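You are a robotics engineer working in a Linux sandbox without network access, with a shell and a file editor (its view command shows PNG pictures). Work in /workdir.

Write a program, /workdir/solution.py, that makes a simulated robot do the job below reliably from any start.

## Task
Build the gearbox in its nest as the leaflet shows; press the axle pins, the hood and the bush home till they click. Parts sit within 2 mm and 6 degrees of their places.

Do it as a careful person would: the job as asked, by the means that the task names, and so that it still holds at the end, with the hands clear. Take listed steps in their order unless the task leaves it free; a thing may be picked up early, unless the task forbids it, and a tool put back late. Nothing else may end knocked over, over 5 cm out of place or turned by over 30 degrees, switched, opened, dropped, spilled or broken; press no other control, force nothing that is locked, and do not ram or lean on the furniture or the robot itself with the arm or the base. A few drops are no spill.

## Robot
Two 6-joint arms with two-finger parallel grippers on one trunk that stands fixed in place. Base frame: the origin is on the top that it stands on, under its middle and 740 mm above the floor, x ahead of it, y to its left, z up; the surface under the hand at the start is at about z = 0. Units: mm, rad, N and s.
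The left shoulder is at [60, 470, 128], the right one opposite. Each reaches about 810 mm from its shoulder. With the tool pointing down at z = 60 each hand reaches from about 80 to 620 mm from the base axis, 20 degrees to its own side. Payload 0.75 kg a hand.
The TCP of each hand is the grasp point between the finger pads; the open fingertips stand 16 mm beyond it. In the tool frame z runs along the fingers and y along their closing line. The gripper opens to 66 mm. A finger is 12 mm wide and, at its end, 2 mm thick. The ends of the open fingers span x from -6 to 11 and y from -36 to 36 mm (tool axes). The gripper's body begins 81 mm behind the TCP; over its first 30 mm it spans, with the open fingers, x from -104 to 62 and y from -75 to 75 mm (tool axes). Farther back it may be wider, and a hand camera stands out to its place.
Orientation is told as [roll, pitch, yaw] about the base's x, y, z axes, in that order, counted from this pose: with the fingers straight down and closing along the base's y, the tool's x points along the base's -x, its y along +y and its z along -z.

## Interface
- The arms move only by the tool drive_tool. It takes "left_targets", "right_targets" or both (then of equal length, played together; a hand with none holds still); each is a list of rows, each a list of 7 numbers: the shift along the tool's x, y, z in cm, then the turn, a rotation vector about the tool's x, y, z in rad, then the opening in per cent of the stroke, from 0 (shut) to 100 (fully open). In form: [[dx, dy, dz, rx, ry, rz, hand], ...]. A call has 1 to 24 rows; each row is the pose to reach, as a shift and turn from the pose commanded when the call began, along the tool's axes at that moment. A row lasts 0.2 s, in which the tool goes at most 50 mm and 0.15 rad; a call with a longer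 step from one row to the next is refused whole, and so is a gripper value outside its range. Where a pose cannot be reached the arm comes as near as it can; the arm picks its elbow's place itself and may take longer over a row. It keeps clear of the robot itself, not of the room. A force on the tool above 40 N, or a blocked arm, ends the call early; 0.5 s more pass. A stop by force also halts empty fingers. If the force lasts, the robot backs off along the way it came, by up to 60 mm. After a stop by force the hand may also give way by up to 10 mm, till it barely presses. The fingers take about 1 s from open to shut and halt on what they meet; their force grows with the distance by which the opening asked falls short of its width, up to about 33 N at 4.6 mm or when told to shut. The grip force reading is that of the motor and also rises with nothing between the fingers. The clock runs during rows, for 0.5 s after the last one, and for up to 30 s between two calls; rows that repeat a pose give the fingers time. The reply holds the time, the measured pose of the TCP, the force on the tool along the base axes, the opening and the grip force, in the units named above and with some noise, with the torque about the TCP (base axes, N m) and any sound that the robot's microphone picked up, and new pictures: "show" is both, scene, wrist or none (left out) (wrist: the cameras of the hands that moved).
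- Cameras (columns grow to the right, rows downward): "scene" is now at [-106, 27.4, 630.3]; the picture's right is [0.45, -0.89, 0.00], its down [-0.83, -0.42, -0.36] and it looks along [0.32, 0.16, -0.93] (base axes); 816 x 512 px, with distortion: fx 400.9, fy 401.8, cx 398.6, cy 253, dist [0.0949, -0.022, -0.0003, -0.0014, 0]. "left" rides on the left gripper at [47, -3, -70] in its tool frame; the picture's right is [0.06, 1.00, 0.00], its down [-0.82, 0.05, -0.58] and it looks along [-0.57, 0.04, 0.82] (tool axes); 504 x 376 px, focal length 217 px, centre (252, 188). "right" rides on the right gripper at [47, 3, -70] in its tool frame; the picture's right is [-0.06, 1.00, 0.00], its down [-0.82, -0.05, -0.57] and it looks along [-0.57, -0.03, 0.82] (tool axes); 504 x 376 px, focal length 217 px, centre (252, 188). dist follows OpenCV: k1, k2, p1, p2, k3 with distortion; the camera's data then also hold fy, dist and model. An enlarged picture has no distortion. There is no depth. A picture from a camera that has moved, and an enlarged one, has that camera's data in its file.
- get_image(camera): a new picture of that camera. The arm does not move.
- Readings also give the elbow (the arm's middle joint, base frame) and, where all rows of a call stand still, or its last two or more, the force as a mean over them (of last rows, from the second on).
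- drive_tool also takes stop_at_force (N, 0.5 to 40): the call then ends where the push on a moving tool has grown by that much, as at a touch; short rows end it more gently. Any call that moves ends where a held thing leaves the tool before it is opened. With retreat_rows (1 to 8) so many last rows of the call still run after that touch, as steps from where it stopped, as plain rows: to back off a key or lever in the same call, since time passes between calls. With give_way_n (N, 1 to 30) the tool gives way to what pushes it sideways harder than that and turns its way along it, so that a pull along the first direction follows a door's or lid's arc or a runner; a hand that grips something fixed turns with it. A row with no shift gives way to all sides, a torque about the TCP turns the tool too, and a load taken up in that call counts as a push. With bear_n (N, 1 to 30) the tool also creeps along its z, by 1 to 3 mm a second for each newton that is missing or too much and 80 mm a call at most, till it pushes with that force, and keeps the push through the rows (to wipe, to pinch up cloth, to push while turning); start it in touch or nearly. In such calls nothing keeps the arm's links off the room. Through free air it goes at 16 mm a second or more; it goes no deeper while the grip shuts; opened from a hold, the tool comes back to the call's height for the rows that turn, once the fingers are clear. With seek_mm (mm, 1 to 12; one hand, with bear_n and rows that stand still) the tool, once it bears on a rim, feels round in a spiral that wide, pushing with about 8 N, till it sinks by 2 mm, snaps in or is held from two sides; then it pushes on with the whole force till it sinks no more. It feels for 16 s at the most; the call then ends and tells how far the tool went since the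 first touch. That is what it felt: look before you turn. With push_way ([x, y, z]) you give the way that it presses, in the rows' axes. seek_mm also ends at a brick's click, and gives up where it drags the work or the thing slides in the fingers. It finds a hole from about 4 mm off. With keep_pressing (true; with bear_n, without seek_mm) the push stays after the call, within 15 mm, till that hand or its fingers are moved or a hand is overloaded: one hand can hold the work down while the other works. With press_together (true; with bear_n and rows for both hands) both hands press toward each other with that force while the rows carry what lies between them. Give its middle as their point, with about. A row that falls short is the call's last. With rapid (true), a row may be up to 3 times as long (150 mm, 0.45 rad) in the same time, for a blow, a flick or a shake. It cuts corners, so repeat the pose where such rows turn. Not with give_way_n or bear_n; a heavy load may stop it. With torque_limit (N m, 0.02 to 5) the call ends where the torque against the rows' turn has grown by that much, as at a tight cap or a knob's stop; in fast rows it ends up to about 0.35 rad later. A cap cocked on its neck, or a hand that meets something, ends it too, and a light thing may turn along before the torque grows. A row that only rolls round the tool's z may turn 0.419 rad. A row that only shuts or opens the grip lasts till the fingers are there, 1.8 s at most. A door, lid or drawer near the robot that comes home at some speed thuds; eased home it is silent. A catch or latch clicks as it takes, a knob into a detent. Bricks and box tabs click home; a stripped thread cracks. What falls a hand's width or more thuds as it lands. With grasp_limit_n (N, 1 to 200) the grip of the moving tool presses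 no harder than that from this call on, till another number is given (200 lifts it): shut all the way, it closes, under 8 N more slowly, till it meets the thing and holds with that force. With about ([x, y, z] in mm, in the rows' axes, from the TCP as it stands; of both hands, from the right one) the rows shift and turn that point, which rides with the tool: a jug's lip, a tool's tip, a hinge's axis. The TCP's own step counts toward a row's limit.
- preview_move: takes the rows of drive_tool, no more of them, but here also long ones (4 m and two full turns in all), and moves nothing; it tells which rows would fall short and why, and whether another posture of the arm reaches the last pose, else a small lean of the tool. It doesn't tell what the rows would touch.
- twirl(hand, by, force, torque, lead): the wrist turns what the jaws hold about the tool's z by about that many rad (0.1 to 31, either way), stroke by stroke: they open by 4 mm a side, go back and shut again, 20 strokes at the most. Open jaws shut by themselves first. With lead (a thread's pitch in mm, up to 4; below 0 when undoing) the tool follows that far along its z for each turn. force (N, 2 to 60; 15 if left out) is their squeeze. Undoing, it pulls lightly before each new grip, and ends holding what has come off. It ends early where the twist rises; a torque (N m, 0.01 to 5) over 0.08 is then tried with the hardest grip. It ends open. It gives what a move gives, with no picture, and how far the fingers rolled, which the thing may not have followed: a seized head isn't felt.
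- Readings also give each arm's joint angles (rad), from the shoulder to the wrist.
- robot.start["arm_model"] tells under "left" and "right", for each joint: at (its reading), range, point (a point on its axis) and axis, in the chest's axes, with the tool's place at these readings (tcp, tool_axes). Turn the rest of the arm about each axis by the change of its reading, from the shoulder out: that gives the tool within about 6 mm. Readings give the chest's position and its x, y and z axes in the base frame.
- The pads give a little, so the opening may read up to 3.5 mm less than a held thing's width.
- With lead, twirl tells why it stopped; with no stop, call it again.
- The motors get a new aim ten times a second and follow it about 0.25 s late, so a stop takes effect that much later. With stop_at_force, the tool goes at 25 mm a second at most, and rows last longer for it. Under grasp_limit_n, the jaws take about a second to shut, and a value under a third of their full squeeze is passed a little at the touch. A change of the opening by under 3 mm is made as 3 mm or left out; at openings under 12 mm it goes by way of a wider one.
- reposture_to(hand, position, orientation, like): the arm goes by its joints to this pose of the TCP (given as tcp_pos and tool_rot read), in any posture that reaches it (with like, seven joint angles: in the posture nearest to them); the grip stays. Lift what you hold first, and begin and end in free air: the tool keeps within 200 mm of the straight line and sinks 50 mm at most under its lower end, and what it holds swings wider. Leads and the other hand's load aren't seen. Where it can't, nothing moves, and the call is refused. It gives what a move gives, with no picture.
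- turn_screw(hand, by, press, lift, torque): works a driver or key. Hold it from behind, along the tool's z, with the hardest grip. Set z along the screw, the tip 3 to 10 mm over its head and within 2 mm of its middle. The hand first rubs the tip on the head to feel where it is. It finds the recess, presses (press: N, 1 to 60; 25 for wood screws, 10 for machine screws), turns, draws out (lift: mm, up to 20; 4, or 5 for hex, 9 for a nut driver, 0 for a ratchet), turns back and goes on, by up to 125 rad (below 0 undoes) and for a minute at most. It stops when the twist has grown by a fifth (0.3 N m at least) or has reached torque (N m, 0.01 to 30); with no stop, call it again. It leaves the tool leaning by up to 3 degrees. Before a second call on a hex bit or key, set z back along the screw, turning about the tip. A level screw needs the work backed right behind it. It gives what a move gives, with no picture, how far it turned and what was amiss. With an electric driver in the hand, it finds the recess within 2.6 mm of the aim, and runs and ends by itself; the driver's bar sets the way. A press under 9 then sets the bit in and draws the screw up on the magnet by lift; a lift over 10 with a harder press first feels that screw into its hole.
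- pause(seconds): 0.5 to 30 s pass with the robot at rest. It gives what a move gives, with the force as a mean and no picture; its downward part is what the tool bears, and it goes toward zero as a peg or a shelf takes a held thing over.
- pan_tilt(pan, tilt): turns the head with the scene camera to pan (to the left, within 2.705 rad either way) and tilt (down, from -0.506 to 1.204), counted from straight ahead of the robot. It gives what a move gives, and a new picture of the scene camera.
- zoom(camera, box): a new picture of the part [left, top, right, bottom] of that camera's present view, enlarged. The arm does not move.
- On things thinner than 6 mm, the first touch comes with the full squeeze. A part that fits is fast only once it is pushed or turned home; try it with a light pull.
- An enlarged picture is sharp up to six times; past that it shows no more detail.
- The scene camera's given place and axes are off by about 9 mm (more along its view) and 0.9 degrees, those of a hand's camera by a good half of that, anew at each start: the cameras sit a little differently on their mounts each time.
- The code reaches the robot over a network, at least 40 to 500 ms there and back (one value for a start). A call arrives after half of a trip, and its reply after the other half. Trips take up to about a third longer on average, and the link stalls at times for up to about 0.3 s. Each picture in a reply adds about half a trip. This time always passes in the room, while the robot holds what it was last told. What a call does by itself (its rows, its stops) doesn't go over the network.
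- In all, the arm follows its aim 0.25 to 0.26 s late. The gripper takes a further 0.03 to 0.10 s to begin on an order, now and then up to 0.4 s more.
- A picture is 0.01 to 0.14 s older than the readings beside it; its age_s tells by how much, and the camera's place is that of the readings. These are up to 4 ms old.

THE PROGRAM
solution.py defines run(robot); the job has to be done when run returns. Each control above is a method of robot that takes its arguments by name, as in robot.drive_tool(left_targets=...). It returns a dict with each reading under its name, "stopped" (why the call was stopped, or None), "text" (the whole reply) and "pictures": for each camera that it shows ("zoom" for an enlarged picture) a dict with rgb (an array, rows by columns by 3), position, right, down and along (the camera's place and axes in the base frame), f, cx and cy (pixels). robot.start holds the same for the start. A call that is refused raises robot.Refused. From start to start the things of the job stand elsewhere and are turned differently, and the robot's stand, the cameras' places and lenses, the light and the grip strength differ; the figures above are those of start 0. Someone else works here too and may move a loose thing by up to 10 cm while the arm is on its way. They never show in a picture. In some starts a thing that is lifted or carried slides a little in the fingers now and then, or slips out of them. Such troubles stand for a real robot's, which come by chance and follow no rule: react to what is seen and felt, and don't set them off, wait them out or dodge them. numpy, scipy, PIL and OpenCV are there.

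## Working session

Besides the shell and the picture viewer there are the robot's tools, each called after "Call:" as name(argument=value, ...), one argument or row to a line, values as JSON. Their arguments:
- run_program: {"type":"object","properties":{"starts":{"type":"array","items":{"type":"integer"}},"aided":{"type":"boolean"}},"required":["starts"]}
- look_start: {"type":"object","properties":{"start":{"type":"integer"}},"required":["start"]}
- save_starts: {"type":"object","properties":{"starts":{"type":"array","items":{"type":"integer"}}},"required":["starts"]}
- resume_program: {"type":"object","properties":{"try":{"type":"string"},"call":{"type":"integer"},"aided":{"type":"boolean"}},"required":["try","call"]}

Start 0 reads:
clock: 0.0
left_tcp_pos: [269.9, 230.0, 329.8]
left_tool_rot: [0.007, 0.007, -0.002]
left_wrist_force: [0.3, -0.6, -0.8]
left_torque: [0.0, -0.04, 0.01]
left_opening: 66.0
left_finger_force: 0.1
left_joint angles: [0.853, -0.073, 0.0, 1.312, 0.0, 1.913, 0.85]
left_elbow: [84.1, 442.1, 432.0]
right_tcp_pos: [289.7, -13.1, 209.6]
right_tool_rot: [-0.014, 0.005, 0.002]
right_wrist_force: [0.4, 0.4, 0.5]
right_torque: [-0.01, 0.0, 0.01]
right_opening: 66.0
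right_finger_force: 0.1
right_joint angles: [1.105, 0.623, 0.0, 0.705, 0.0, 1.829, 1.103]
right_elbow: [160.1, -271.1, 336.9]
chest position: [0.3, 0.0, 127.9]
chest axes: [[1.0, 0.0, 0.0], [0.0, 1.0, 0.0], [0.0, 0.0, 1.0]]
head pan, tilt: [0.469, 1.201]
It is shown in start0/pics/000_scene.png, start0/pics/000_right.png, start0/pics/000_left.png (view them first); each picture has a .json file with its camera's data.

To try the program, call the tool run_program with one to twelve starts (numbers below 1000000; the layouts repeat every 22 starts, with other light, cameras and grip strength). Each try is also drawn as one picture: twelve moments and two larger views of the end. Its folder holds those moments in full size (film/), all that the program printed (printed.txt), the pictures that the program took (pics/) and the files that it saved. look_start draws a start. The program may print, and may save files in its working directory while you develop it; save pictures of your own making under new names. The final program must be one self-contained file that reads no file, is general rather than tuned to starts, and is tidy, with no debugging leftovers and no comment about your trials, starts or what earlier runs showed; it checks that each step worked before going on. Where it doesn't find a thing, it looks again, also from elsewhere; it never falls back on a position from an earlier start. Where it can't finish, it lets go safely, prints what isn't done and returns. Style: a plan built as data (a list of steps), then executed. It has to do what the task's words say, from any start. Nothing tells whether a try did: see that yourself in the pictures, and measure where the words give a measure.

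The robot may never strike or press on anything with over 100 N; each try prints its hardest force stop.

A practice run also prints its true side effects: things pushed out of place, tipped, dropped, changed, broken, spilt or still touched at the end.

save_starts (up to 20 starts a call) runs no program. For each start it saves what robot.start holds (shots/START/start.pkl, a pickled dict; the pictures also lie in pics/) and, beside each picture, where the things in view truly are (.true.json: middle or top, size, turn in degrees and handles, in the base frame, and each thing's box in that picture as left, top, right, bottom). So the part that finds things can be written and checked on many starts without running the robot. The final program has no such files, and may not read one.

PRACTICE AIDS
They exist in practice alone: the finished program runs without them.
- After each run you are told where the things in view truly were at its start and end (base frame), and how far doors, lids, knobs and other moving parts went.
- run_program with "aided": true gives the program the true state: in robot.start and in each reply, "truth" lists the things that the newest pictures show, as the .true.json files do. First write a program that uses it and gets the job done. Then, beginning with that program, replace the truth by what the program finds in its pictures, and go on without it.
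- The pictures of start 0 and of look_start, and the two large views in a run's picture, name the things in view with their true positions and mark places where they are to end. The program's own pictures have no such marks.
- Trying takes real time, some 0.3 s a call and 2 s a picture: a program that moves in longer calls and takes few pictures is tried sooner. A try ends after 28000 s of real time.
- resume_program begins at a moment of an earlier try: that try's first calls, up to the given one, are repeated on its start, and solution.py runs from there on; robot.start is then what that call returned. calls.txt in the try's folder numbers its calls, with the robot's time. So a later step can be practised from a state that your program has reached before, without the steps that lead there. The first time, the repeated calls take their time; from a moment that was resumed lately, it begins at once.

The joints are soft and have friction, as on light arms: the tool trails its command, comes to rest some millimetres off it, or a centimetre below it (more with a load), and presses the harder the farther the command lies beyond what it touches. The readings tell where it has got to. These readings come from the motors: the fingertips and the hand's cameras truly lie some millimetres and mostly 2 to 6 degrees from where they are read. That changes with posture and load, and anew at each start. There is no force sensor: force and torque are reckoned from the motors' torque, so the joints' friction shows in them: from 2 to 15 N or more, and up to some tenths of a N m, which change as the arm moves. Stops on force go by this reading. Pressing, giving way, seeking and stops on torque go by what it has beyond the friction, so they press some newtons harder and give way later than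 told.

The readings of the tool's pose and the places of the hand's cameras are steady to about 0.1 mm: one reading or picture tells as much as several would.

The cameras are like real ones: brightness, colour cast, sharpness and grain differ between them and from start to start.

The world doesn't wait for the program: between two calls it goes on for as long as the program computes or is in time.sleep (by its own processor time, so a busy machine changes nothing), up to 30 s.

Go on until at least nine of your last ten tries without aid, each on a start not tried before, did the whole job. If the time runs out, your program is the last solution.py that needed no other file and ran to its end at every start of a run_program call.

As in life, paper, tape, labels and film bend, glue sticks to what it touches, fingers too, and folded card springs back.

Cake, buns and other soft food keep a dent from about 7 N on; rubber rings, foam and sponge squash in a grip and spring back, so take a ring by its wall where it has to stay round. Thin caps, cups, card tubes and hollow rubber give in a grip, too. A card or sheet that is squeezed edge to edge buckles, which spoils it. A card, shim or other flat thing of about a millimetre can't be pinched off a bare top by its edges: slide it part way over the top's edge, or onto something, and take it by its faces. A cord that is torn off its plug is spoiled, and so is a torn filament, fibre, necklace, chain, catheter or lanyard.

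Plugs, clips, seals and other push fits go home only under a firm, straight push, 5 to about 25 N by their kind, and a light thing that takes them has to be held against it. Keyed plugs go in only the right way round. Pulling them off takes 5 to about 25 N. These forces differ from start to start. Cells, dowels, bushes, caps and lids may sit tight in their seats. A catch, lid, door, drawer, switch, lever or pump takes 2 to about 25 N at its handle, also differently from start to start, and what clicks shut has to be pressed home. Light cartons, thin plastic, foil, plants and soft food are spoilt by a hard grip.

```bash
cd /workdir; ls -laR . | head -60; nproc; free -g; python3 -c "import numpy, scipy, cv2, PIL; print(numpy.__version__, scipy.__version__, cv2.__version__, PIL.__version__)"; for f in start0/pics/*.json; do echo $f; cat $f; echo; done
```

```text
.:
total 16
drwxr-xr-x  4 agent agent 4096 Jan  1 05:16 .
drwxr-xr-x 22 root  root  4096 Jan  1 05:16 ..
drwxr-xr-x  2 agent agent 4096 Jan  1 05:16 pics
drwxr-xr-x  3 agent agent 4096 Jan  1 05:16 start0

./pics:
total 8
drwxr-xr-x 2 agent agent 4096 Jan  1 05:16 .
drwxr-xr-x 4 agent agent 4096 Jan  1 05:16 ..

./start0:
total 12
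drwxr-xr-x 3 agent agent 4096 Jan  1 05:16 .
drwxr-xr-x 4 agent agent 4096 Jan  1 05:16 ..
drwxr-xr-x 2 agent agent 4096 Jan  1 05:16 pics

./start0/pics:
total 1076
drwxr-xr-x 2 agent agent   4096 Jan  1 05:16 .
drwxr-xr-x 3 agent agent   4096 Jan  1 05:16 ..
-rw-r--r-- 1 agent agent    195 Jan  1  1970 000_left.json
-rw-r--r-- 1 agent agent 273837 Jan  1  1970 000_left.png
-rw-r--r-- 1 agent agent    196 Jan  1  1970 000_right.json
-rw-r--r-- 1 agent agent 280382 Jan  1  1970 000_right.png
-rw-r--r-- 1 agent agent    272 Jan  1  1970 000_scene.json
-rw-r--r-- 1 agent agent 520712 Jan  1  1970 000_scene.png
2
               total        used        free      shared  buff/cache   available
Mem:               3           0           3           0           0           3
Swap:              0           0           0
2.3.5 1.16.1 4.12.0 12.3.0
start0/pics/000_left.json
{"position": [223.4, 226.9, 399.9], "right": [-0.0577, 0.9984, 0.0072], "down": [0.8193, 0.0432, 0.5717], "along": [0.5704, 0.0389, -0.8204], "f": 216.9, "cx": 252.0, "cy": 188.0, "age_s": 0.042}
start0/pics/000_right.json
{"position": [243.2, -9.3, 279.8], "right": [0.0585, 0.9982, -0.0138], "down": [0.8193, -0.0401, 0.5719], "along": [0.5703, -0.0448, -0.8202], "f": 216.9, "cx": 252.0, "cy": 188.0, "age_s": 0.022}
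start0/pics/000_scene.json
{"position": [-106.0, 27.4, 630.3], "right": [0.4524, -0.8918, 0.0], "down": [-0.8312, -0.4217, -0.3624], "along": [0.3231, 0.1639, -0.932], "f": 400.9, "cx": 398.6, "cy": 253.0, "fy": 401.8, "dist": [0.0949, -0.022, -0.0003, -0.0014, 0], "model": "radial", "age_s": 0.02}
```

View /workdir/start0/pics/000_scene.png

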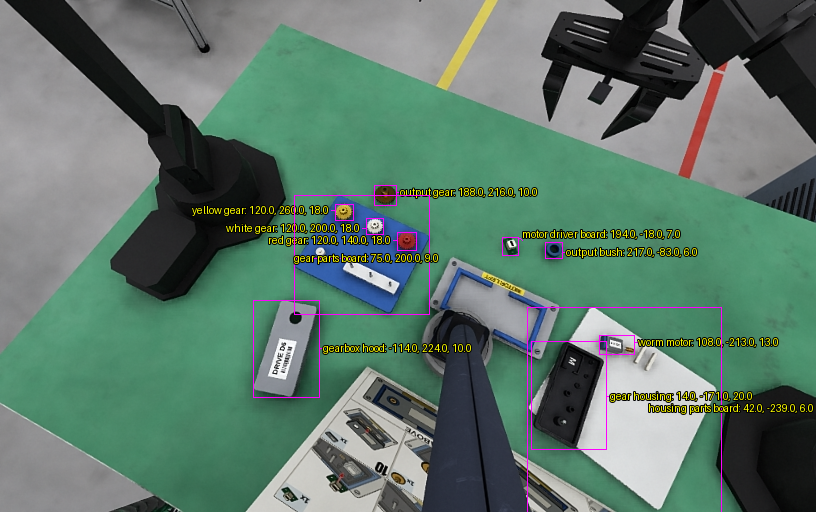

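View /workdir/start0/pics/000_right.png

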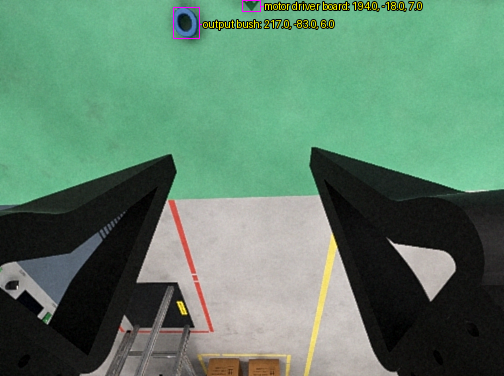

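View /workdir/start0/pics/000_left.png

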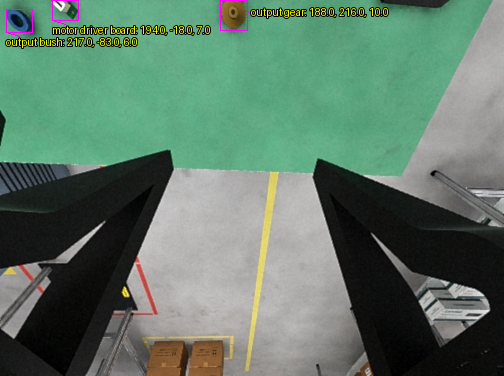

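Call:
save_starts(
  starts=[0,1,2,3,4,5,6,7,8,9,10,11],
)

```text
shots/0: start.pkl, pics/000_scene.true.json, pics/000_right.true.json, pics/000_left.true.json
shots/1: start.pkl, pics/000_scene.true.json, pics/000_right.true.json, pics/000_left.true.json
shots/2: start.pkl, pics/000_scene.true.json, pics/000_right.true.json, pics/000_left.true.json
shots/3: start.pkl, pics/000_scene.true.json, pics/000_right.true.json, pics/000_left.true.json
shots/4: start.pkl, pics/000_scene.true.json, pics/000_right.true.json, pics/000_left.true.json
shots/5: start.pkl, pics/000_scene.true.json, pics/000_right.true.json, pics/000_left.true.json
shots/6: start.pkl, pics/000_scene.true.json, pics/000_right.true.json, pics/000_left.true.json
shots/7: start.pkl, pics/000_scene.true.json, pics/000_right.true.json, pics/000_left.true.json
shots/8: start.pkl, pics/000_scene.true.json, pics/000_right.true.json, pics/000_left.true.json
shots/9: start.pkl, pics/000_scene.true.json, pics/000_right.true.json, pics/000_left.true.json
shots/10: start.pkl, pics/000_scene.true.json, pics/000_right.true.json, pics/000_left.true.json
shots/11: start.pkl, pics/000_scene.true.json, pics/000_right.true.json, pics/000_left.true.json
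```

Call:
look_start(
  start=1,
)

```text
clock: 0.0
left_tcp_pos: [302.7, 289.1, 331.7]
left_tool_rot: [0.007, 0.008, 0.0]
left_wrist_force: [0.9, 0.7, 0.7]
left_torque: [-0.03, -0.03, -0.02]
left_opening: 65.9
left_finger_force: 0.0
left_joint angles: [0.641, -0.126, 0.0, 1.363, 0.002, 1.916, 0.641]
left_elbow: [77.0, 457.0, 433.0]
right_tcp_pos: [286.2, -48.0, 262.2]
right_tool_rot: [-0.01, 0.005, 0.0]
right_wrist_force: [-0.2, 0.1, -1.0]
right_torque: [-0.03, 0.02, 0.03]
right_opening: 65.9
right_finger_force: 0.1
right_joint angles: [1.079, 0.513, 0.0, 0.712, 0.002, 1.929, 1.077]
right_elbow: [154.0, -294.8, 360.0]
chest position: [0.1, 0.1, 128.2]
chest axes: [[1.0, 0.0, 0.0], [0.0, 1.0, 0.0], [0.0, 0.0, 1.0]]
head pan, tilt: [0.01, 1.222]
pictures: runs/002_start1/pics/000_scene.png, runs/002_start1/pics/000_right.png, runs/002_start1/pics/000_left.png
```

```bash
cd /workdir; cat shots/0/pics/000_scene.true.json; echo; python3 -c "
import pickle
d=pickle.load(open('shots/0/start.pkl','rb'))
for k,v in d.items():
    if k=='pictures':
        for c,p in v.items(): print(c,{a:(b if a!='rgb' else b.shape) for a,b in p.items()})
    else: print(k,':',v)
"; ls -R shots/0 runs
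```

```text
{"time_s": 0.0, "things": [{"name": "gear housing", "centre": [14.0, -171.0, 20.0], "size": [132.0, 58.0, 29.0], "yaw": 179.0, "tilt": 0, "foot_top_z": [5.0, 34.0], "box": [531, 341, 606, 449]}, {"name": "white gear", "centre": [120.0, 200.0, 18.0], "size": [26.0, 26.0, 10.0], "yaw": 90.0, "tilt": 0, "foot_top_z": [13.0, 23.0], "box": [366, 218, 383, 234]}, {"name": "yellow gear", "centre": [120.0, 260.0, 18.0], "size": [28.0, 28.0, 10.0], "yaw": 90.0, "tilt": 0, "foot_top_z": [13.0, 23.0], "box": [335, 204, 353, 220]}, {"name": "red gear", "centre": [120.0, 140.0, 18.0], "size": [30.0, 30.0, 10.0], "yaw": 90.0, "tilt": 0, "foot_top_z": [13.0, 23.0], "box": [397, 232, 416, 250]}, {"name": "output gear", "centre": [188.0, 216.0, 10.0], "size": [36.0, 36.0, 20.0], "yaw": -162.0, "tilt": 0, "foot_top_z": [0.0, 20.0], "box": [374, 185, 396, 205]}, {"name": "worm motor", "centre": [108.0, -213.0, 13.0], "size": [44.0, 20.0, 15.0], "yaw": -78.0, "tilt": 0, "foot_top_z": [5.0, 20.0], "box": [599, 335, 634, 354]}, {"name": "motor driver board", "centre": [194.0, -18.0, 7.0], "size": [30.0, 16.0, 13.0], "yaw": 44.0, "tilt": 0, "foot_top_z": [0.0, 13.0], "box": [502, 237, 518, 255]}, {"name": "gearbox hood", "centre": [-114.0, 224.0, 10.0], "size": [132.0, 58.0, 20.0], "yaw": 16.0, "tilt": 0, "foot_top_z": [0.0, 21.0], "box": [253, 300, 319, 397]}, {"name": "output bush", "centre": [217.0, -83.0, 6.0], "size": [25.0, 25.0, 11.0], "yaw": -90.0, "tilt": 0, "foot_top_z": [0.0, 11.0], "box": [545, 242, 562, 258]}, {"name": "gear parts board", "centre": [75.0, 200.0, 9.0], "size": [180.0, 150.0, 17.0], "yaw": 90.0, "tilt": 0, "foot_top_z": [0.0, 17.0], "box": [294, 195, 429, 314]}, {"name": "housing parts board", "centre": [42.0, -239.0, 6.0], "size": [190.0, 190.0, 12.0],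 "yaw": 79.0, "tilt": 0, "foot_top_z": [0.0, 12.0], "box": [527, 307, 721, 512]}]}
stopped : None
text : clock: 0.0
left_tcp_pos: [269.9, 230.0, 329.8]
left_tool_rot: [0.007, 0.007, -0.002]
left_wrist_force: [0.3, -0.6, -0.8]
left_torque: [0.0, -0.04, 0.01]
left_opening: 66.0
left_finger_force: 0.1
left_joint angles: [0.853, -0.073, 0.0, 1.312, 0.0, 1.913, 0.85]
left_elbow: [84.1, 442.1, 432.0]
right_tcp_pos: [289.7, -13.1, 209.6]
right_tool_rot: [-0.014, 0.005, 0.002]
right_wrist_force: [0.4, 0.4, 0.5]
right_torque: [-0.01, 0.0, 0.01]
right_opening: 66.0
right_finger_force: 0.1
right_joint angles: [1.105, 0.623, 0.0, 0.705, 0.0, 1.829, 1.103]
right_elbow: [160.1, -271.1, 336.9]
chest position: [0.3, 0.0, 127.9]
chest axes: [[1.0, 0.0, 0.0], [0.0, 1.0, 0.0], [0.0, 0.0, 1.0]]
head pan, tilt: [0.469, 1.201]
clock : 0.0
left_tcp_pos : [269.9, 230.0, 329.8]
left_tool_rot : [0.007, 0.007, -0.002]
left_wrist_force : [0.3, -0.6, -0.8]
left_torque : [0.0, -0.04, 0.01]
left_opening : 66.0
left_finger_force : 0.1
left_joint angles : [0.853, -0.073, 0.0, 1.312, 0.0, 1.913, 0.85]
left_elbow : [84.1, 442.1, 432.0]
right_tcp_pos : [289.7, -13.1, 209.6]
right_tool_rot : [-0.014, 0.005, 0.002]
right_wrist_force : [0.4, 0.4, 0.5]
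right_torque : [-0.01, 0.0, 0.01]
right_opening : 66.0
right_finger_force : 0.1
right_joint angles : [1.105, 0.623, 0.0, 0.705, 0.0, 1.829, 1.103]
right_elbow : [160.1, -271.1, 336.9]
chest position : [0.3, 0.0, 127.9]
chest axes : [[1.0, 0.0, 0.0], [0.0, 1.0, 0.0], [0.0, 0.0, 1.0]]
head pan, tilt : [0.469, 1.201]
scene {'position': array([-106. ,   27.4,  630.3]), 'right': array([ 0.4524, -0.8918,  0.    ]), 'down': array([-0.8312, -0.4217, -0.3624]), 'along': array([ 0.3231,  0.1639, -0.932 ]), 'f': 400.9, 'cx': 398.6, 'cy': 253.0, 'fy': 401.8, 'dist': array([ 0.0949, -0.022 , -0.0003, -0.0014,  0.    ]), 'model': 'radial', 'age_s': 0.02, 'rgb': (512, 816, 3)}
right {'position': array([243.2,  -9.3, 279.8]), 'right': array([ 0.0585,  0.9982, -0.0138]), 'down': array([ 0.8193, -0.0401,  0.5719]), 'along': array([ 0.5703, -0.0448, -0.8202]), 'f': 216.9, 'cx': 252.0, 'cy': 188.0, 'age_s': 0.022, 'rgb': (376, 504, 3)}
left {'position': array([223.4, 226.9, 399.9]), 'right': array([-0.0577,  0.9984,  0.0072]), 'down': array([0.8193, 0.0432, 0.5717]), 'along': array([ 0.5704,  0.0389, -0.8204]), 'f': 216.9, 'cx': 252.0, 'cy': 188.0, 'age_s': 0.042, 'rgb': (376, 504, 3)}
arm_model : {'left': {'at': [0.85277, -0.07383, 0.0, 1.31249, 0.00035, 1.91323, 0.85085], 'range': [[-3.05433, 3.05433], [-1.81514, 1.22173], [0.0, 0.0], [0.03491, 3.10669], [-3.05433, 3.05433], [-1.8326, 2.19911], [-3.05433, 3.05433]], 'point': [[60.0, 470.0, -48.0], [60.0, 470.0, 0.0], [60.0, 470.0, 0.0], [84.5, 442.0, 303.6], [208.9, 299.6, 368.9], [271.1, 228.4, 401.5], [270.3, 229.2, 296.7]], 'axis': [[0.0, 0.0, -1.0], [0.7531, 0.6579, 0.0], [0.0, 0.0, 0.0], [0.7531, 0.6579, 0.0], [-0.6219, 0.7119, -0.3262], [0.7532, 0.6578, -0.0004], [0.007, -0.0075, 0.9999]], 'slides': [False, False, False, False, False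, False, False], 'tcp': [269.8, 229.9, 201.7], 'tool_axes': [[-1.0, 0.0012, 0.0062], [0.0013, 1.0, 0.0074], [-0.0062, 0.0075, -1.0]]}, 'right': {'at': [1.10514, 0.62238, 0.0, 0.70424, 0.00017, 1.8298, 1.10252], 'range': [[-3.05433, 3.05433], [-1.81514, 1.22173], [0.0, 0.0], [0.03491, 3.10669], [-3.05433, 3.05433], [-1.8326, 2.19911], [-3.05433, 3.05433]], 'point': [[60.0, -470.0, -48.0], [60.0, -470.0, 0.0], [60.0, -470.0, 0.0], [160.2, -270.5, 209.1], [247.4, -97.1, 257.4], [290.9, -10.4, 281.6], [290.2, -11.8, 176.9]], 'axis': [[0.0, 0.0, 1.0], [-0.8935, 0.449, 0.0], [0.0, 0.0, 0.0], [-0.8935, 0.449, 0.0], [0.4357, 0.867, 0.2418], [-0.8936, 0.4489, 0.0002], [-0.0068, -0.0132, -0.9999]], 'slides': [False, False, False, False, False, False, False], 'tcp': [289.6, -13.0, 81.9], 'tool_axes': [[-1.0, -0.0019, 0.0061], [-0.002, 0.9999, -0.0132], [-0.006, -0.0132, -0.9999]]}}
runs:
002_start1

runs/002_start1:
pics

runs/002_start1/pics:
000_left.json
000_left.png
000_right.json
000_right.png
000_scene.json
000_scene.png

shots/0:
pics
start.pkl

shots/0/pics:
000_left.json
000_left.png
000_left.true.json
000_right.json
000_right.png
000_right.true.json
000_scene.json
000_scene.png
000_scene.true.json
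```

View /workdir/runs/002_start1/pics/000_scene.png

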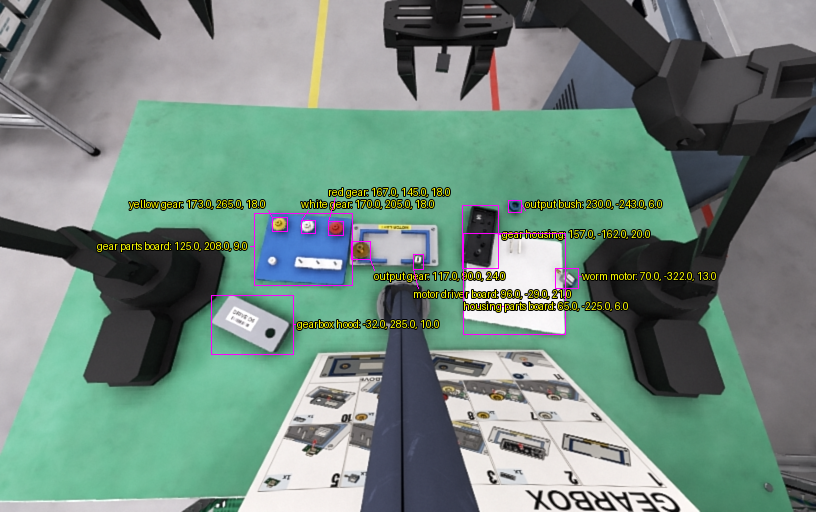

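Call:
save_starts(
  starts=[12,13,14,15,16,17,18,19,20,21],
)

```text
shots/12: start.pkl, pics/000_scene.true.json, pics/000_right.true.json, pics/000_left.true.json
shots/13: start.pkl, pics/000_scene.true.json, pics/000_right.true.json, pics/000_left.true.json
shots/14: start.pkl, pics/000_scene.true.json, pics/000_right.true.json, pics/000_left.true.json
shots/15: start.pkl, pics/000_scene.true.json, pics/000_right.true.json, pics/000_left.true.json
shots/16: start.pkl, pics/000_scene.true.json, pics/000_right.true.json, pics/000_left.true.json
shots/17: start.pkl, pics/000_scene.true.json, pics/000_right.true.json, pics/000_left.true.json
shots/18: start.pkl, pics/000_scene.true.json, pics/000_right.true.json, pics/000_left.true.json
shots/19: start.pkl, pics/000_scene.true.json, pics/000_right.true.json, pics/000_left.true.json
shots/20: start.pkl, pics/000_scene.true.json, pics/000_right.true.json, pics/000_left.true.json
shots/21: start.pkl, pics/000_scene.true.json, pics/000_right.true.json, pics/000_left.true.json
```

```bash
cd /workdir; mkdir -p v; python3 -c "
import pickle, numpy as np, cv2, json
for g in range(3):
    ims=[]
    for s in range(g*4,g*4+4):
        d=pickle.load(open(f'shots/{s}/start.pkl','rb'))
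        im=d['pictures']['scene']['rgb'].copy()
        cv2.putText(im,str(s),(10,30),0,1,(255,0,0),2)
        ims.append(im)
    cv2.imwrite(f'v/m{g}.png',np.vstack([np.hstack(ims[:2]),np.hstack(ims[2:])])[:,:,::-1])
"
```

```text
(no output)
```

View /workdir/v/m0.png

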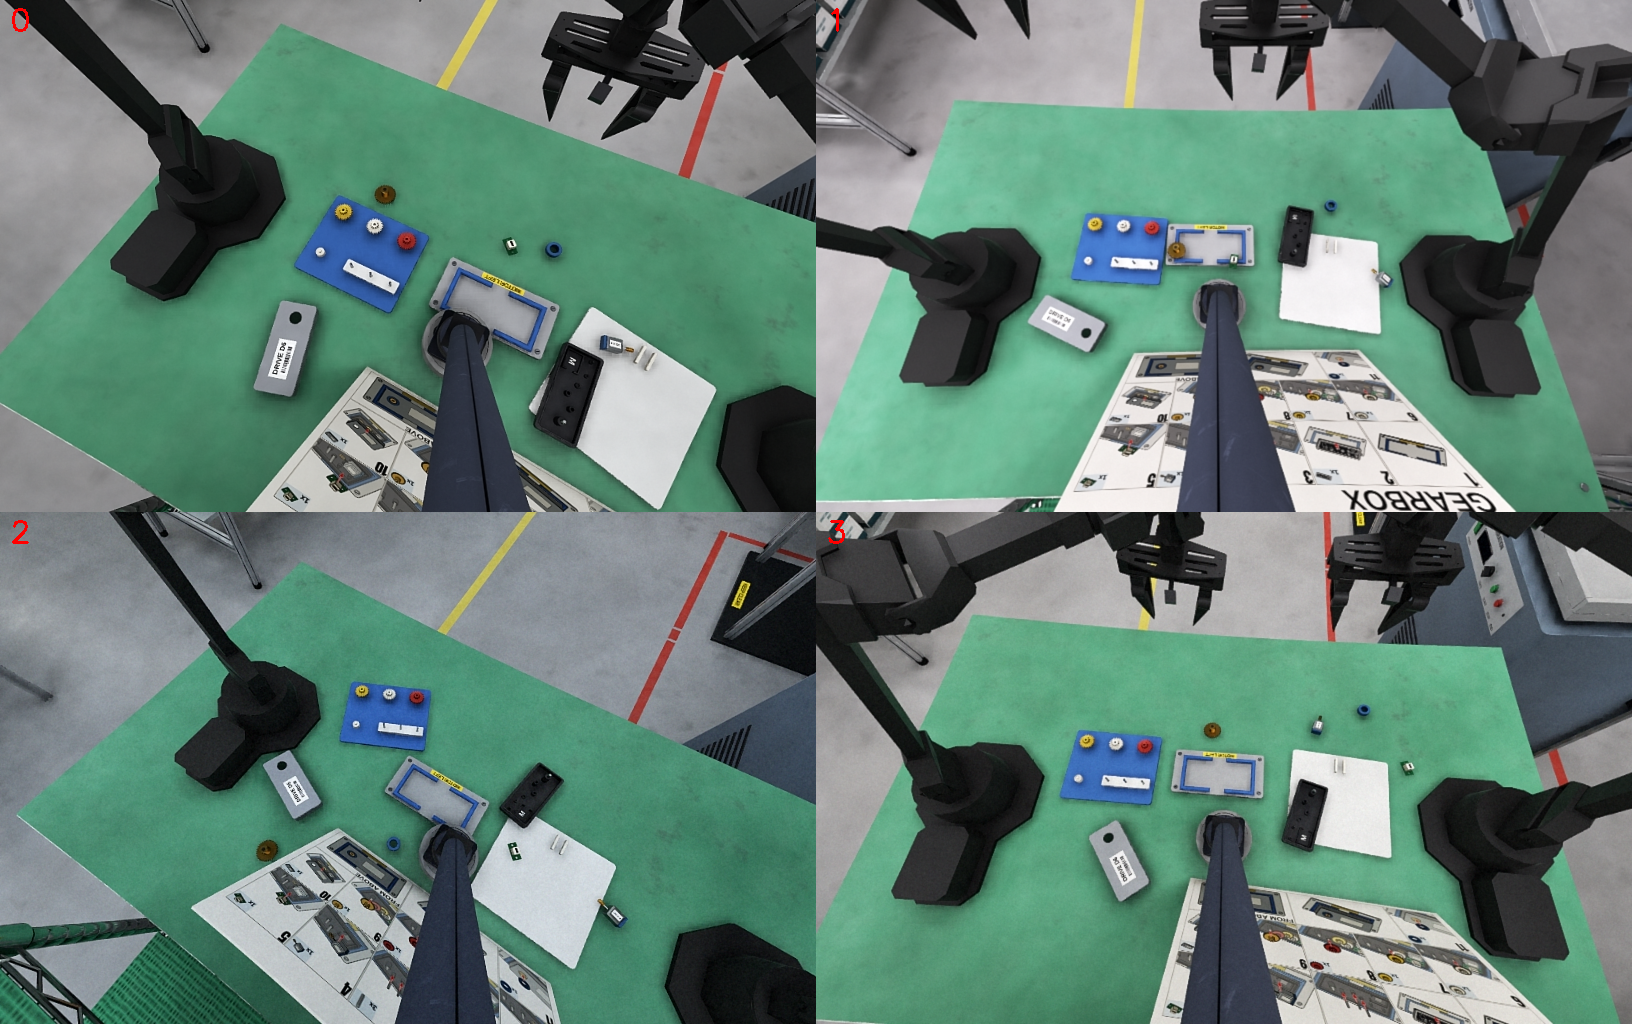

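View /workdir/v/m1.png

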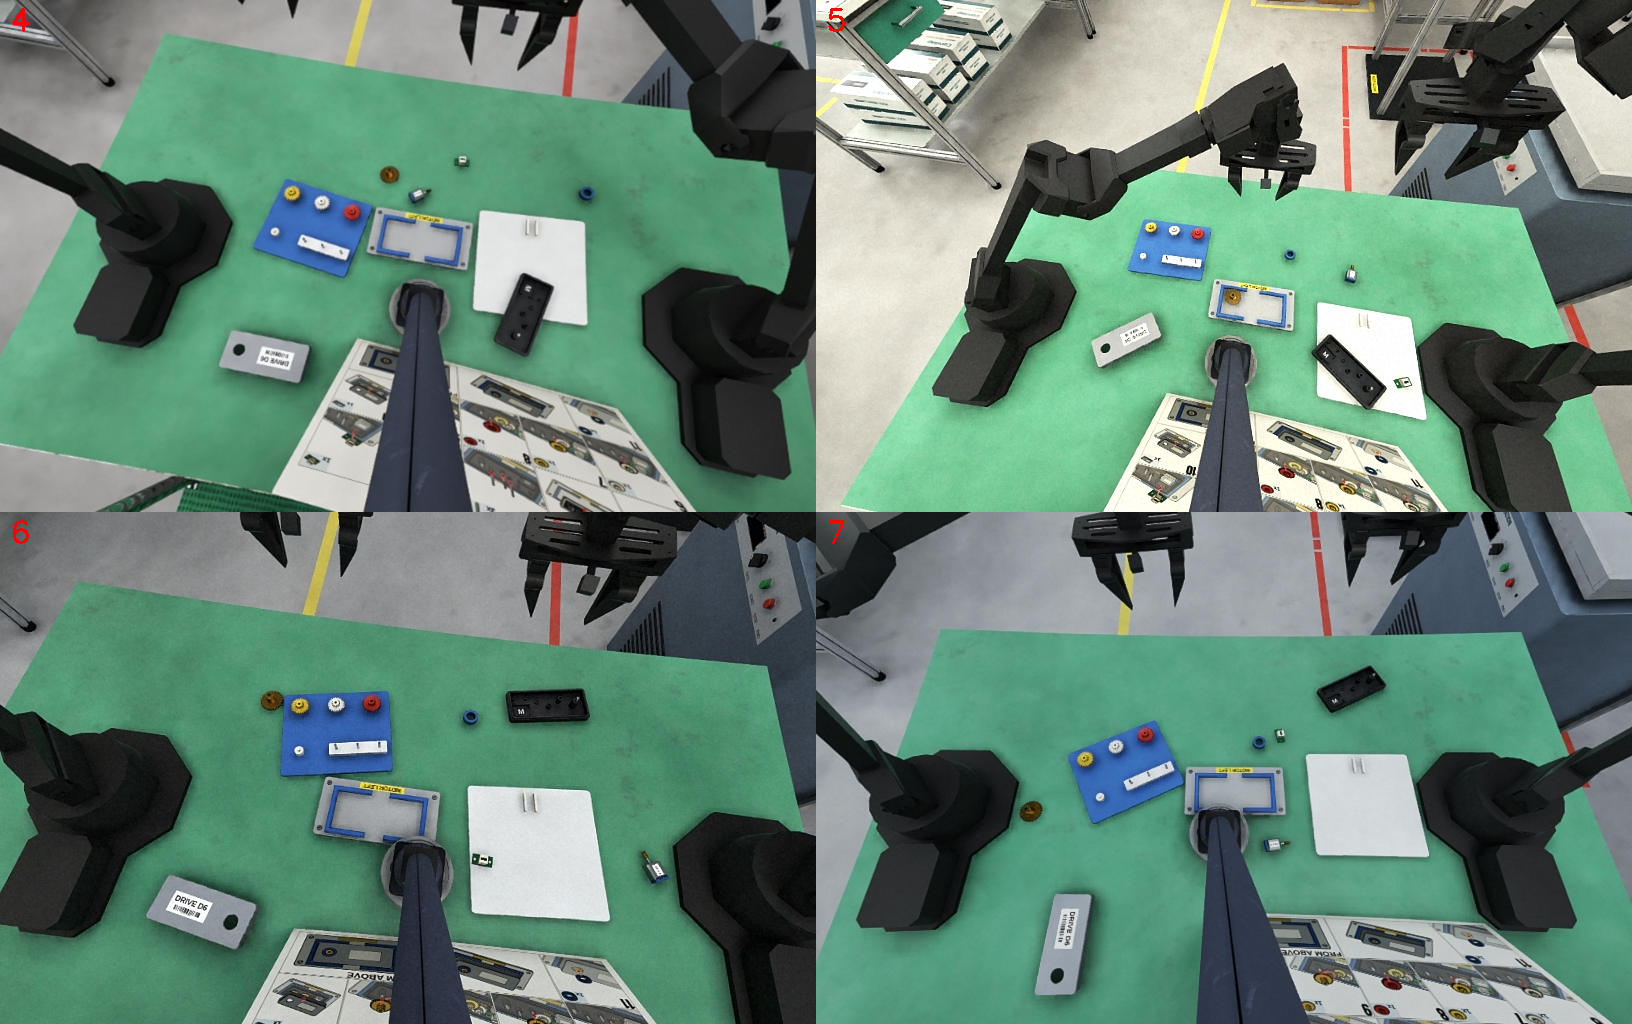

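```bash
cd /workdir; python3 -c "
import json,pickle
for s in range(22):
    t=json.load(open(f'shots/{s}/pics/000_scene.true.json'))['things']
    d=pickle.load(open(f'shots/{s}/start.pkl','rb'))
    print(s, d['head pan, tilt'], d['chest position'], d['arm_model']['left']['point'][1], d['left_tcp_pos'], d['right_tcp_pos'])
    print('   ',' | '.join(f\"{x['name'].replace('gear ','g').replace('parts board','PB')[:12]} {x['centre'][0]:.0f},{x['centre'][1]:.0f},{x['centre'][2]:.0f} y{x['yaw']:.0f}\"+(f\" t{x['tilt']}\" if x['tilt'] else '') for x in t))
"
```

```text
0 [0.469, 1.201] [0.3, 0.0, 127.9] [60.0, 470.0, 0.0] [269.9, 230.0, 329.8] [289.7, -13.1, 209.6]
    ghousing 14,-171,20 y179 | white gear 120,200,18 y90 | yellow gear 120,260,18 y90 | red gear 120,140,18 y90 | output gear 188,216,10 y-162 | worm motor 108,-213,13 y-78 | motor driver 194,-18,7 y44 | gearbox hood -114,224,10 y16 | output bush 217,-83,6 y-90 | gPB 75,200,9 y90 | housing PB 42,-239,6 y79
1 [0.01, 1.222] [0.1, 0.1, 128.2] [60.0, 470.0, 0.0] [302.7, 289.1, 331.7] [286.2, -48.0, 262.2]
    ghousing 157,-162,20 y168 | white gear 170,205,18 y87 | yellow gear 173,265,18 y87 | red gear 167,145,18 y87 | output gear 117,90,24 y135 | worm motor 70,-322,13 y50 t14 | motor driver 96,-29,21 y171 | gearbox hood -32,285,10 y-114 | output bush 230,-243,6 y64 | gPB 125,208,9 y87 | housing PB 65,-225,6 y83
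2 [0.572, 1.201] [0.0, -0.2, 127.9] [60.0, 470.0, 0.0] [404.3, 400.3, 278.9] [395.9, -470.1, 204.1]
    ghousing 189,-81,18 y-11 t3 | white gear 227,273,18 y116 | yellow gear 201,327,18 y116 | red gear 252,219,18 y116 | output gear -167,278,10 y-92 | worm motor 72,-267,9 y73 t3 | motor driver 74,-99,12 y44 | gearbox hood -47,317,10 y67 | output bush -35,91,6 y97 | gPB 186,254,9 y116
3 [0.073, 1.201] [-0.1, 0.1, 128.0] [60.0, 470.0, 0.0] [335.8, 112.2, 210.8] [306.0, -179.3, 248.9]
    ghousing 64,-153,20 y-16 | white gear 179,237,18 y89 | yellow gear 180,297,18 y89 | red gear 179,177,18 y89 | output gear 235,41,10 y-130 | worm motor 265,-186,8 y-15 | motor driver 179,-360,7 y15 | gearbox hood -48,186,10 y37 | output bush 306,-284,6 y-47 | gPB 134,237,9 y89 | housing PB 100,-220,6 y85
4 [0.19, 1.251] [-0.2, -0.1, 128.1] [60.0, 470.0, 0.0] [322.1, 267.7, 274.5] [351.8, -40.0, 210.5]
    ghousing 31,-176,20 y164 | white gear 167,213,18 y82 | yellow gear 175,272,18 y82 | red gear 158,154,18 y82 | output gear 256,102,10 y-34 | worm motor 223,34,8 y-54 | motor driver 309,-34,7 y-85 | gearbox hood -116,233,10 y89 | output bush 278,-271,6 y-48 | housing PB 122,-181,6 y93 | gPB 122,219,9 y82
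5 [0.157, 1.075] [-0.0, -0.1, 128.0] [60.0, 470.0, 0.0] [290.1, -0.5, 210.4] [270.4, -229.3, 320.8]
    ghousing 31,-227,20 y-130 | white gear 291,184,18 y90 | yellow gear 291,244,18 y90 | red gear 292,124,18 y90 | output gear 141,14,20 y-152 t7 | worm motor 247,-248,8 y-10 | motor driver 28,-329,12 y-69 | axle pin 212,113,17 y90 | axle pin 211,148,17 y90 | axle pin 211,183,17 y90 | gearbox hood 15,219,10 y126 | output bush 273,-108,6 y-35 | gPB 246,183,9 y90 | housing PB 68,-268,6 y89
6 [0.145, 1.185] [0.1, 0.1, 128.0] [60.0, 470.0, 0.0] [307.8, 175.1, 261.5] [327.1, -136.0, 212.3]
    ghousing 314,-185,15 y-80 | white gear 257,170,18 y101 | yellow gear 245,229,18 y101 | red gear 269,111,18 y101 | output gear 256,283,10 y130 | worm motor 67,-333,8 y27 | motor driver 36,-94,12 y-92 | gearbox hood -86,280,10 y-101 | output bush 272,-58,6 y-73 | gPB 213,161,9 y101 | housing PB 66,-168,6 y96
7 [0.003, 1.201] [0.0, -0.1, 128.0] [60.0, 470.0, 0.0] [337.7, 107.3, 210.7] [378.9, -237.2, 212.6]
    ghousing 307,-276,15 y-63 | white gear 169,196,18 y116 | yellow gear 143,250,18 y116 | red gear 195,142,18 y116 | output gear 47,336,10 y-152 | worm motor -13,-103,8 y-81 | motor driver 201,-123,7 y-171 | gearbox hood -158,235,10 y179 | output bush 183,-80,6 y-128 | gPB 128,177,9 y116 | housing PB 65,-265,6 y90
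8 [0.302, 1.201] [-0.1, -0.1, 128.1] [60.0, 470.0, 0.0] [275.5, 223.1, 326.2] [287.9, -36.4, 241.5]
    ghousing 150,-329,17 y159 t4 | white gear 272,236,18 y69 | yellow gear 293,292,18 y69 | red gear 251,180,18 y69 | output gear 2,258,10 y-2 | worm motor 263,-216,8 y17 | motor driver 158,107,16 y-54 t17 | gearbox hood -115,214,10 y-119 | output bush 316,-33,6 y-161 | gPB 230,252,9 y69 | housing PB 85,-190,6 y82
9 [0.094, 1.201] [0.1, 0.1, 128.1] [60.0, 470.0, 0.0] [313.3, 313.6, 311.7] [395.9, -469.4, 204.6]
    ghousing 59,-207,20 y-24 | white gear 169,222,18 y88 | yellow gear 171,282,18 y88 | red gear 167,162,18 y88 | output gear -21,129,10 y-83 | worm motor 89,-338,8 y43 | motor driver 174,83,18 y2 t21 | gearbox hood -46,233,10 y6 | output bush 195,-198,11 y46 | gPB 124,224,9 y88 | housing PB 142,-175,6 y99
10 [0.244, 1.178] [0.1, 0.0, 128.1] [60.0, 470.0, 0.0] [301.3, 290.6, 308.4] [290.6, -6.7, 209.8]
    ghousing 321,-117,15 y-52 | white gear 192,281,18 y116 | yellow gear 166,335,18 y116 | red gear 219,228,18 y116 | output gear 130,136,13 y-13 t9 | worm motor 148,-231,13 y125 | motor driver 129,50,15 y-57 | gearbox hood -109,253,10 y66 | output bush -22,-152,6 y-55 | housing PB 113,-211,6 y89 | gPB 152,262,9 y116
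11 [0.223, 1.201] [0.0, -0.1, 127.9] [60.0, 470.0, 0.0] [359.8, 213.8, 212.9] [287.7, -37.3, 261.4]
    ghousing 66,-155,20 y177 | white gear 227,272,18 y68 | yellow gear 249,327,18 y68 | red gear 205,216,18 y68 | output gear 253,121,10 y6 | worm motor 234,-17,8 y49 | motor driver 21,-283,10 y-148 t12 | gearbox hood -17,235,10 y-4 | output bush 204,-385,6 y-171 | gPB 185,289,9 y68 | housing PB 87,-188,6 y81
12 [0.019, 1.201] [0.1, -0.2, 128.0] [60.0, 470.0, 0.0] [345.0, 327.0, 280.8] [289.6, -5.8, 209.7]
    ghousing 290,-105,19 y80 t4 | white gear 251,292,18 y99 | yellow gear 241,351,18 y99 | red gear 261,233,18 y99 | output gear 85,92,19 y21 t40 | worm motor 338,-293,14 y-164 t18 | motor driver 118,-15,15 y-26 | axle pin 172,279,17 y99 | gearbox hood -52,221,10 y164 | output bush 227,116,6 y90 | housing PB 228,-223,6 y103 | gPB 207,285,9 y99
13 [-0.016, 1.201] [0.0, -0.1, 128.0] [60.0, 470.0, 0.0] [307.1, 285.3, 326.0] [353.4, -26.7, 209.8]
    ghousing 6,-151,20 y-87 | white gear 215,247,18 y79 | yellow gear 227,306,18 y79 | red gear 203,189,18 y79 | output gear 188,-2,16 y155 t22 | worm motor 324,-145,8 y-177 | motor driver 247,-56,7 y-122 | gearbox hood -41,280,10 y179 | output bush 239,-146,6 y66 | gPB 171,256,9 y79 | housing PB 90,-183,6 y100
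14 [-0.293, 1.201] [-0.1, 0.1, 128.0] [60.0, 470.0, 0.0] [290.4, -11.1, 213.2] [332.4, -463.1, 287.2]
    ghousing 28,-250,20 y-99 | white gear 99,221,18 y72 | yellow gear 117,278,18 y72 | red gear 81,164,18 y72 | output gear 222,205,10 y-56 | worm motor -36,-122,8 y121 | motor driver 263,-362,7 y-52 | axle pin 23,245,17 y72 | gearbox hood 229,-69,10 y-177 | output bush 189,-180,6 y-109 | housing PB 65,-265,6 y90 | gPB 56,235,9 y72
15 [0.288, 1.182] [-0.1, -0.1, 128.0] [60.0, 470.0, 0.0] [326.4, 137.7, 212.0] [317.7, -157.2, 232.4]
    ghousing 10,-187,19 y70 t6 | white gear 283,233,18 y73 | yellow gear 301,290,18 y73 | red gear 265,176,18 y73 | output gear 74,126,10 y-152 | worm motor 316,-139,8 y-60 | motor driver 284,-301,7 y-53 | gearbox hood -35,200,10 y-66 | output bush 263,-214,6 y123 | gPB 240,246,9 y73 | housing PB 107,-195,6 y87
16 [0.075, 1.201] [-0.0, 0.0, 128.1] [60.0, 470.0, 0.0] [337.9, 367.1, 258.0] [289.8, 8.2, 210.3]
    ghousing 275,-90,15 y86 | white gear 157,222,18 y86 | yellow gear 161,282,18 y86 | red gear 152,163,18 y86 | output gear -46,242,10 y140 | worm motor 300,-241,8 y-50 | motor driver 126,26,15 y-16 | gearbox hood 290,105,10 y136 | output bush 60,-112,11 y-65 | gPB 112,226,9 y86 | housing PB 82,-190,6 y80
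17 [0.201, 1.237] [-0.1, 0.2, 127.9] [60.0, 470.0, 0.0] [430.3, 392.5, 254.2] [352.1, -41.4, 210.6]
    ghousing 352,-164,15 y-15 | white gear 171,262,18 y82 | yellow gear 179,322,18 y82 | red gear 163,203,18 y82 | output gear 45,293,13 y-123 t12 | worm motor 190,-288,12 y77 t11 | motor driver 295,-47,7 y158 | gearbox hood -128,216,10 y-161 | output bush 279,91,6 y-68 | housing PB 102,-221,6 y118 | gPB 126,268,9 y82
18 [0.497, 1.201] [0.1, 0.0, 128.0] [60.0, 470.0, 0.0] [395.3, 433.8, 271.5] [289.6, -19.1, 210.4]
    ghousing 101,-212,20 y23 | white gear 225,279,18 y79 | yellow gear 237,338,18 y79 | red gear 214,220,18 y79 | output gear 104,78,24 y-66 | worm motor 244,-17,8 y134 | motor driver 141,-64,17 y-123 t17 | gearbox hood -197,204,10 y11 | output bush 186,-307,11 y-129 | housing PB 156,-248,6 y109 | gPB 181,287,9 y79
19 [-0.049, 1.182] [-0.1, 0.0, 128.1] [60.0, 470.0, 0.0] [314.0, 164.5, 266.2] [349.1, -61.2, 210.9]
    ghousing 34,-148,20 y9 | white gear 236,299,18 y104 | yellow gear 221,357,18 y104 | red gear 251,241,18 y104 | output gear 90,127,14 y-17 t15 | worm motor 311,-336,8 y-1 | motor driver 93,-297,12 y166 | gearbox hood -66,225,10 y55 | output bush 192,147,6 y-154 | gPB 192,288,9 y104 | housing PB 70,-215,6 y79
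20 [0.11, 1.215] [-0.1, 0.1, 128.1] [60.0, 470.0, 0.0] [343.0, 240.1, 212.6] [342.4, -89.1, 210.8]
    ghousing 11,-246,20 y-116 | white gear 147,237,18 y97 | yellow gear 140,296,18 y97 | red gear 155,177,18 y97 | output gear 262,207,10 y110 | worm motor 317,-186,8 y2 | motor driver 37,-124,12 y20 | gearbox hood -114,218,10 y19 | output bush 283,99,6 y-25 | gPB 103,231,9 y97 | housing PB 82,-203,6 y84
21 [0.194, 1.25] [0.1, -0.0, 128.0] [60.0, 470.0, 0.0] [326.5, 137.5, 243.4] [270.1, -104.6, 211.6]
    ghousing 163,-209,20 y-57 | white gear 186,151,18 y60 | yellow gear 216,203,18 y60 | red gear 156,99,18 y60 | output gear 107,-3,23 y1 t19 | worm motor 20,-261,8 y-149 | motor driver 186,-44,7 y143 | gearbox hood -92,268,10 y59 | output bush 274,-20,6 y-175 | housing PB 191,-246,6 y121 | gPB 147,173,9 y60
```

```bash
cd /workdir; cat > solution.py <<'EOF'
import numpy as np, pickle, json
def run(robot):
    print([m for m in dir(robot) if not m.startswith('_')])
    print(json.dumps(robot.start.get('truth')))
    r = robot.pan_tilt(pan=2.7, tilt=1.204)
    print(r['text'])
    r = robot.pan_tilt(pan=-2.7, tilt=1.204)
    r = robot.pan_tilt(pan=0.0, tilt=1.204)
    for box in ([330,200,466,285],[230,190,366,275],[440,190,576,275]):
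        r = robot.zoom(camera='scene', box=box)
        print(r['text'], {k:(v if k!='rgb' else v.shape) for k,v in r['pictures']['zoom'].items()})
    print(json.dumps(r.get('truth')))
EOF
```

```text
(no output)
```

Call:
run_program(
  starts=[3],
  aided=true,
)

```text
start 3: the program ran to its end; ended at 12 s after 6 calls; force stops 0; side effects: none; picture: runs/004_start3/film.png
truly, at the start (base frame, mm): gear housing middle [64.0, -153.0, 20.0], turned -16.0 degrees; white gear middle [179.0, 237.0, 18.0], turned 89.0 degrees; yellow gear middle [180.0, 297.0, 18.0], turned 89.0 degrees; red gear middle [179.0, 177.0, 18.0], turned 89.0 degrees; output gear middle [235.0, 41.0, 10.0], turned -130.0 degrees; worm motor middle [265.0, -186.0, 8.0], turned -15.0 degrees; motor driver board middle [179.0, -360.0, 7.0], turned 15.0 degrees; gearbox hood middle [-48.0, 186.0, 10.0], turned 37.0 degrees; output bush middle [306.0, -284.0, 6.0], turned -47.0 degrees; gear parts board middle [134.0, 237.0, 9.0], turned 89.0 degrees; housing parts board middle [100.0, -220.0, 6.0], turned 85.0 degrees
truly, at the end (base frame, mm): gear housing middle [64.0, -153.0, 20.0], turned -16.0 degrees; white gear middle [179.0, 237.0, 18.0], turned 89.0 degrees; yellow gear middle [180.0, 297.0, 18.0], turned 89.0 degrees; red gear middle [179.0, 177.0, 18.0], turned 89.0 degrees; output gear middle [235.0, 41.0, 10.0], turned -130.0 degrees; worm motor middle [265.0, -186.0, 8.0], turned -15.0 degrees; motor driver board middle [179.0, -360.0, 7.0], turned 15.0 degrees; gearbox hood middle [-48.0, 186.0, 10.0], turned 37.0 degrees; output bush middle [306.0, -284.0, 6.0], turned -47.0 degrees; gear parts board middle [134.0, 237.0, 9.0], turned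 89.0 degrees; housing parts board middle [100.0, -220.0, 6.0], turned 85.0 degrees
6.02 times; it has an f, cx and cy of its own {'position': array([-9.930e+01, -2.000e-01,  6.303e+02]), 'right': array([-0.0021, -1.    ,  0.    ]), 'down': array([-0.9315,  0.002 , -0.3636]), 'along': array([ 3.636e-01, -8.000e-04, -9.315e-01]), 'f': 1960.6, 'cx': 411.2, 'cy': 317.7, 'age_s': 0.045, 'rgb': (510, 816, 3)}
6.03 times; it has an f, cx and cy of its own {'position': array([-9.930e+01, -2.000e-01,  6.303e+02]), 'right': array([-0.0021, -1.    ,  0.    ]), 'down': array([-0.9315,  0.002 , -0.3636]), 'along': array([ 3.636e-01, -8.000e-04, -9.315e-01]), 'f': 1964.1, 'cx': 1002.0, 'cy': 377.6, 'age_s': 0.039, 'rgb': (510, 816, 3)}
6.03 times; it has an f, cx and cy of its own {'position': array([-9.930e+01, -2.000e-01,  6.303e+02]), 'right': array([-0.0021, -1.    ,  0.    ]), 'down': array([-0.9315,  0.002 , -0.3636]), 'along': array([ 3.636e-01, -8.000e-04, -9.315e-01]), 'f': 1964.1, 'cx': -239.6, 'cy': 377.6, 'age_s': 0.046, 'rgb': (510, 816, 3)}
[{"name": "gear housing", "centre": [64.0, -153.0, 20.0], "size": [132.0, 58.0, 29.0], "yaw": -16.0, "tilt": 0, "foot_top_z": [5.0, 34.0]}, {"name": "white gear", "centre": [179.0, 237.0, 18.0], "size": [26.0, 26.0, 10.0], "yaw": 89.0, "tilt": 0, "foot_top_z": [13.0, 23.0]}, {"name": "yellow gear", "centre": [180.0, 297.0, 18.0], "size": [28.0, 28.0, 10.0], "yaw": 89.0, "tilt": 0, "foot_top_z": [13.0, 23.0]}, {"name": "red gear", "centre": [179.0, 177.0, 18.0], "size": [30.0, 30.0, 10.0], "yaw": 89.0, "tilt": 0, "foot_top_z": [13.0, 23.0]}, {"name": "output gear", "centre": [235.0, 41.0, 10.0], "size": [36.0, 36.0, 20.0], "yaw": -130.0, "tilt": 0, "foot_top_z": [0.0, 20.0]}, {"name": "worm motor", "centre": [265.0, -186.0, 8.0], "size":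 [44.0, 20.0, 15.0], "yaw": -15.0, "tilt": 0, "foot_top_z": [0.0, 15.0]}, {"name": "motor driver board", "centre": [179.0, -360.0, 7.0], "size": [30.0, 16.0, 13.0], "yaw": 15.0, "tilt": 0, "foot_top_z": [0.0, 13.0]}, {"name": "gearbox hood", "centre": [-48.0, 186.0, 10.0], "size": [132.0, 58.0, 20.0], "yaw": 37.0, "tilt": 0, "foot_top_z": [0.0, 21.0]}, {"name": "output bush", "centre": [306.0, -284.0, 6.0], "size": [25.0, 25.0, 11.0], "yaw": -47.0, "tilt": 0, "foot_top_z": [0.0, 11.0]}, {"name": "gear parts board", "centre": [134.0, 237.0, 9.0], "size": [180.0, 150.0, 17.0], "yaw": 89.0, "tilt": 0, "foot_top_z": [0.0, 17.0]}, {"name": "housing parts board", "centre": [100.0, -220.0, 6.0], "size": [190.0, 190.0, 12.0], "yaw": 85.0, "tilt": 0, "foot_top_z": [0.0, 12.0]}]
```

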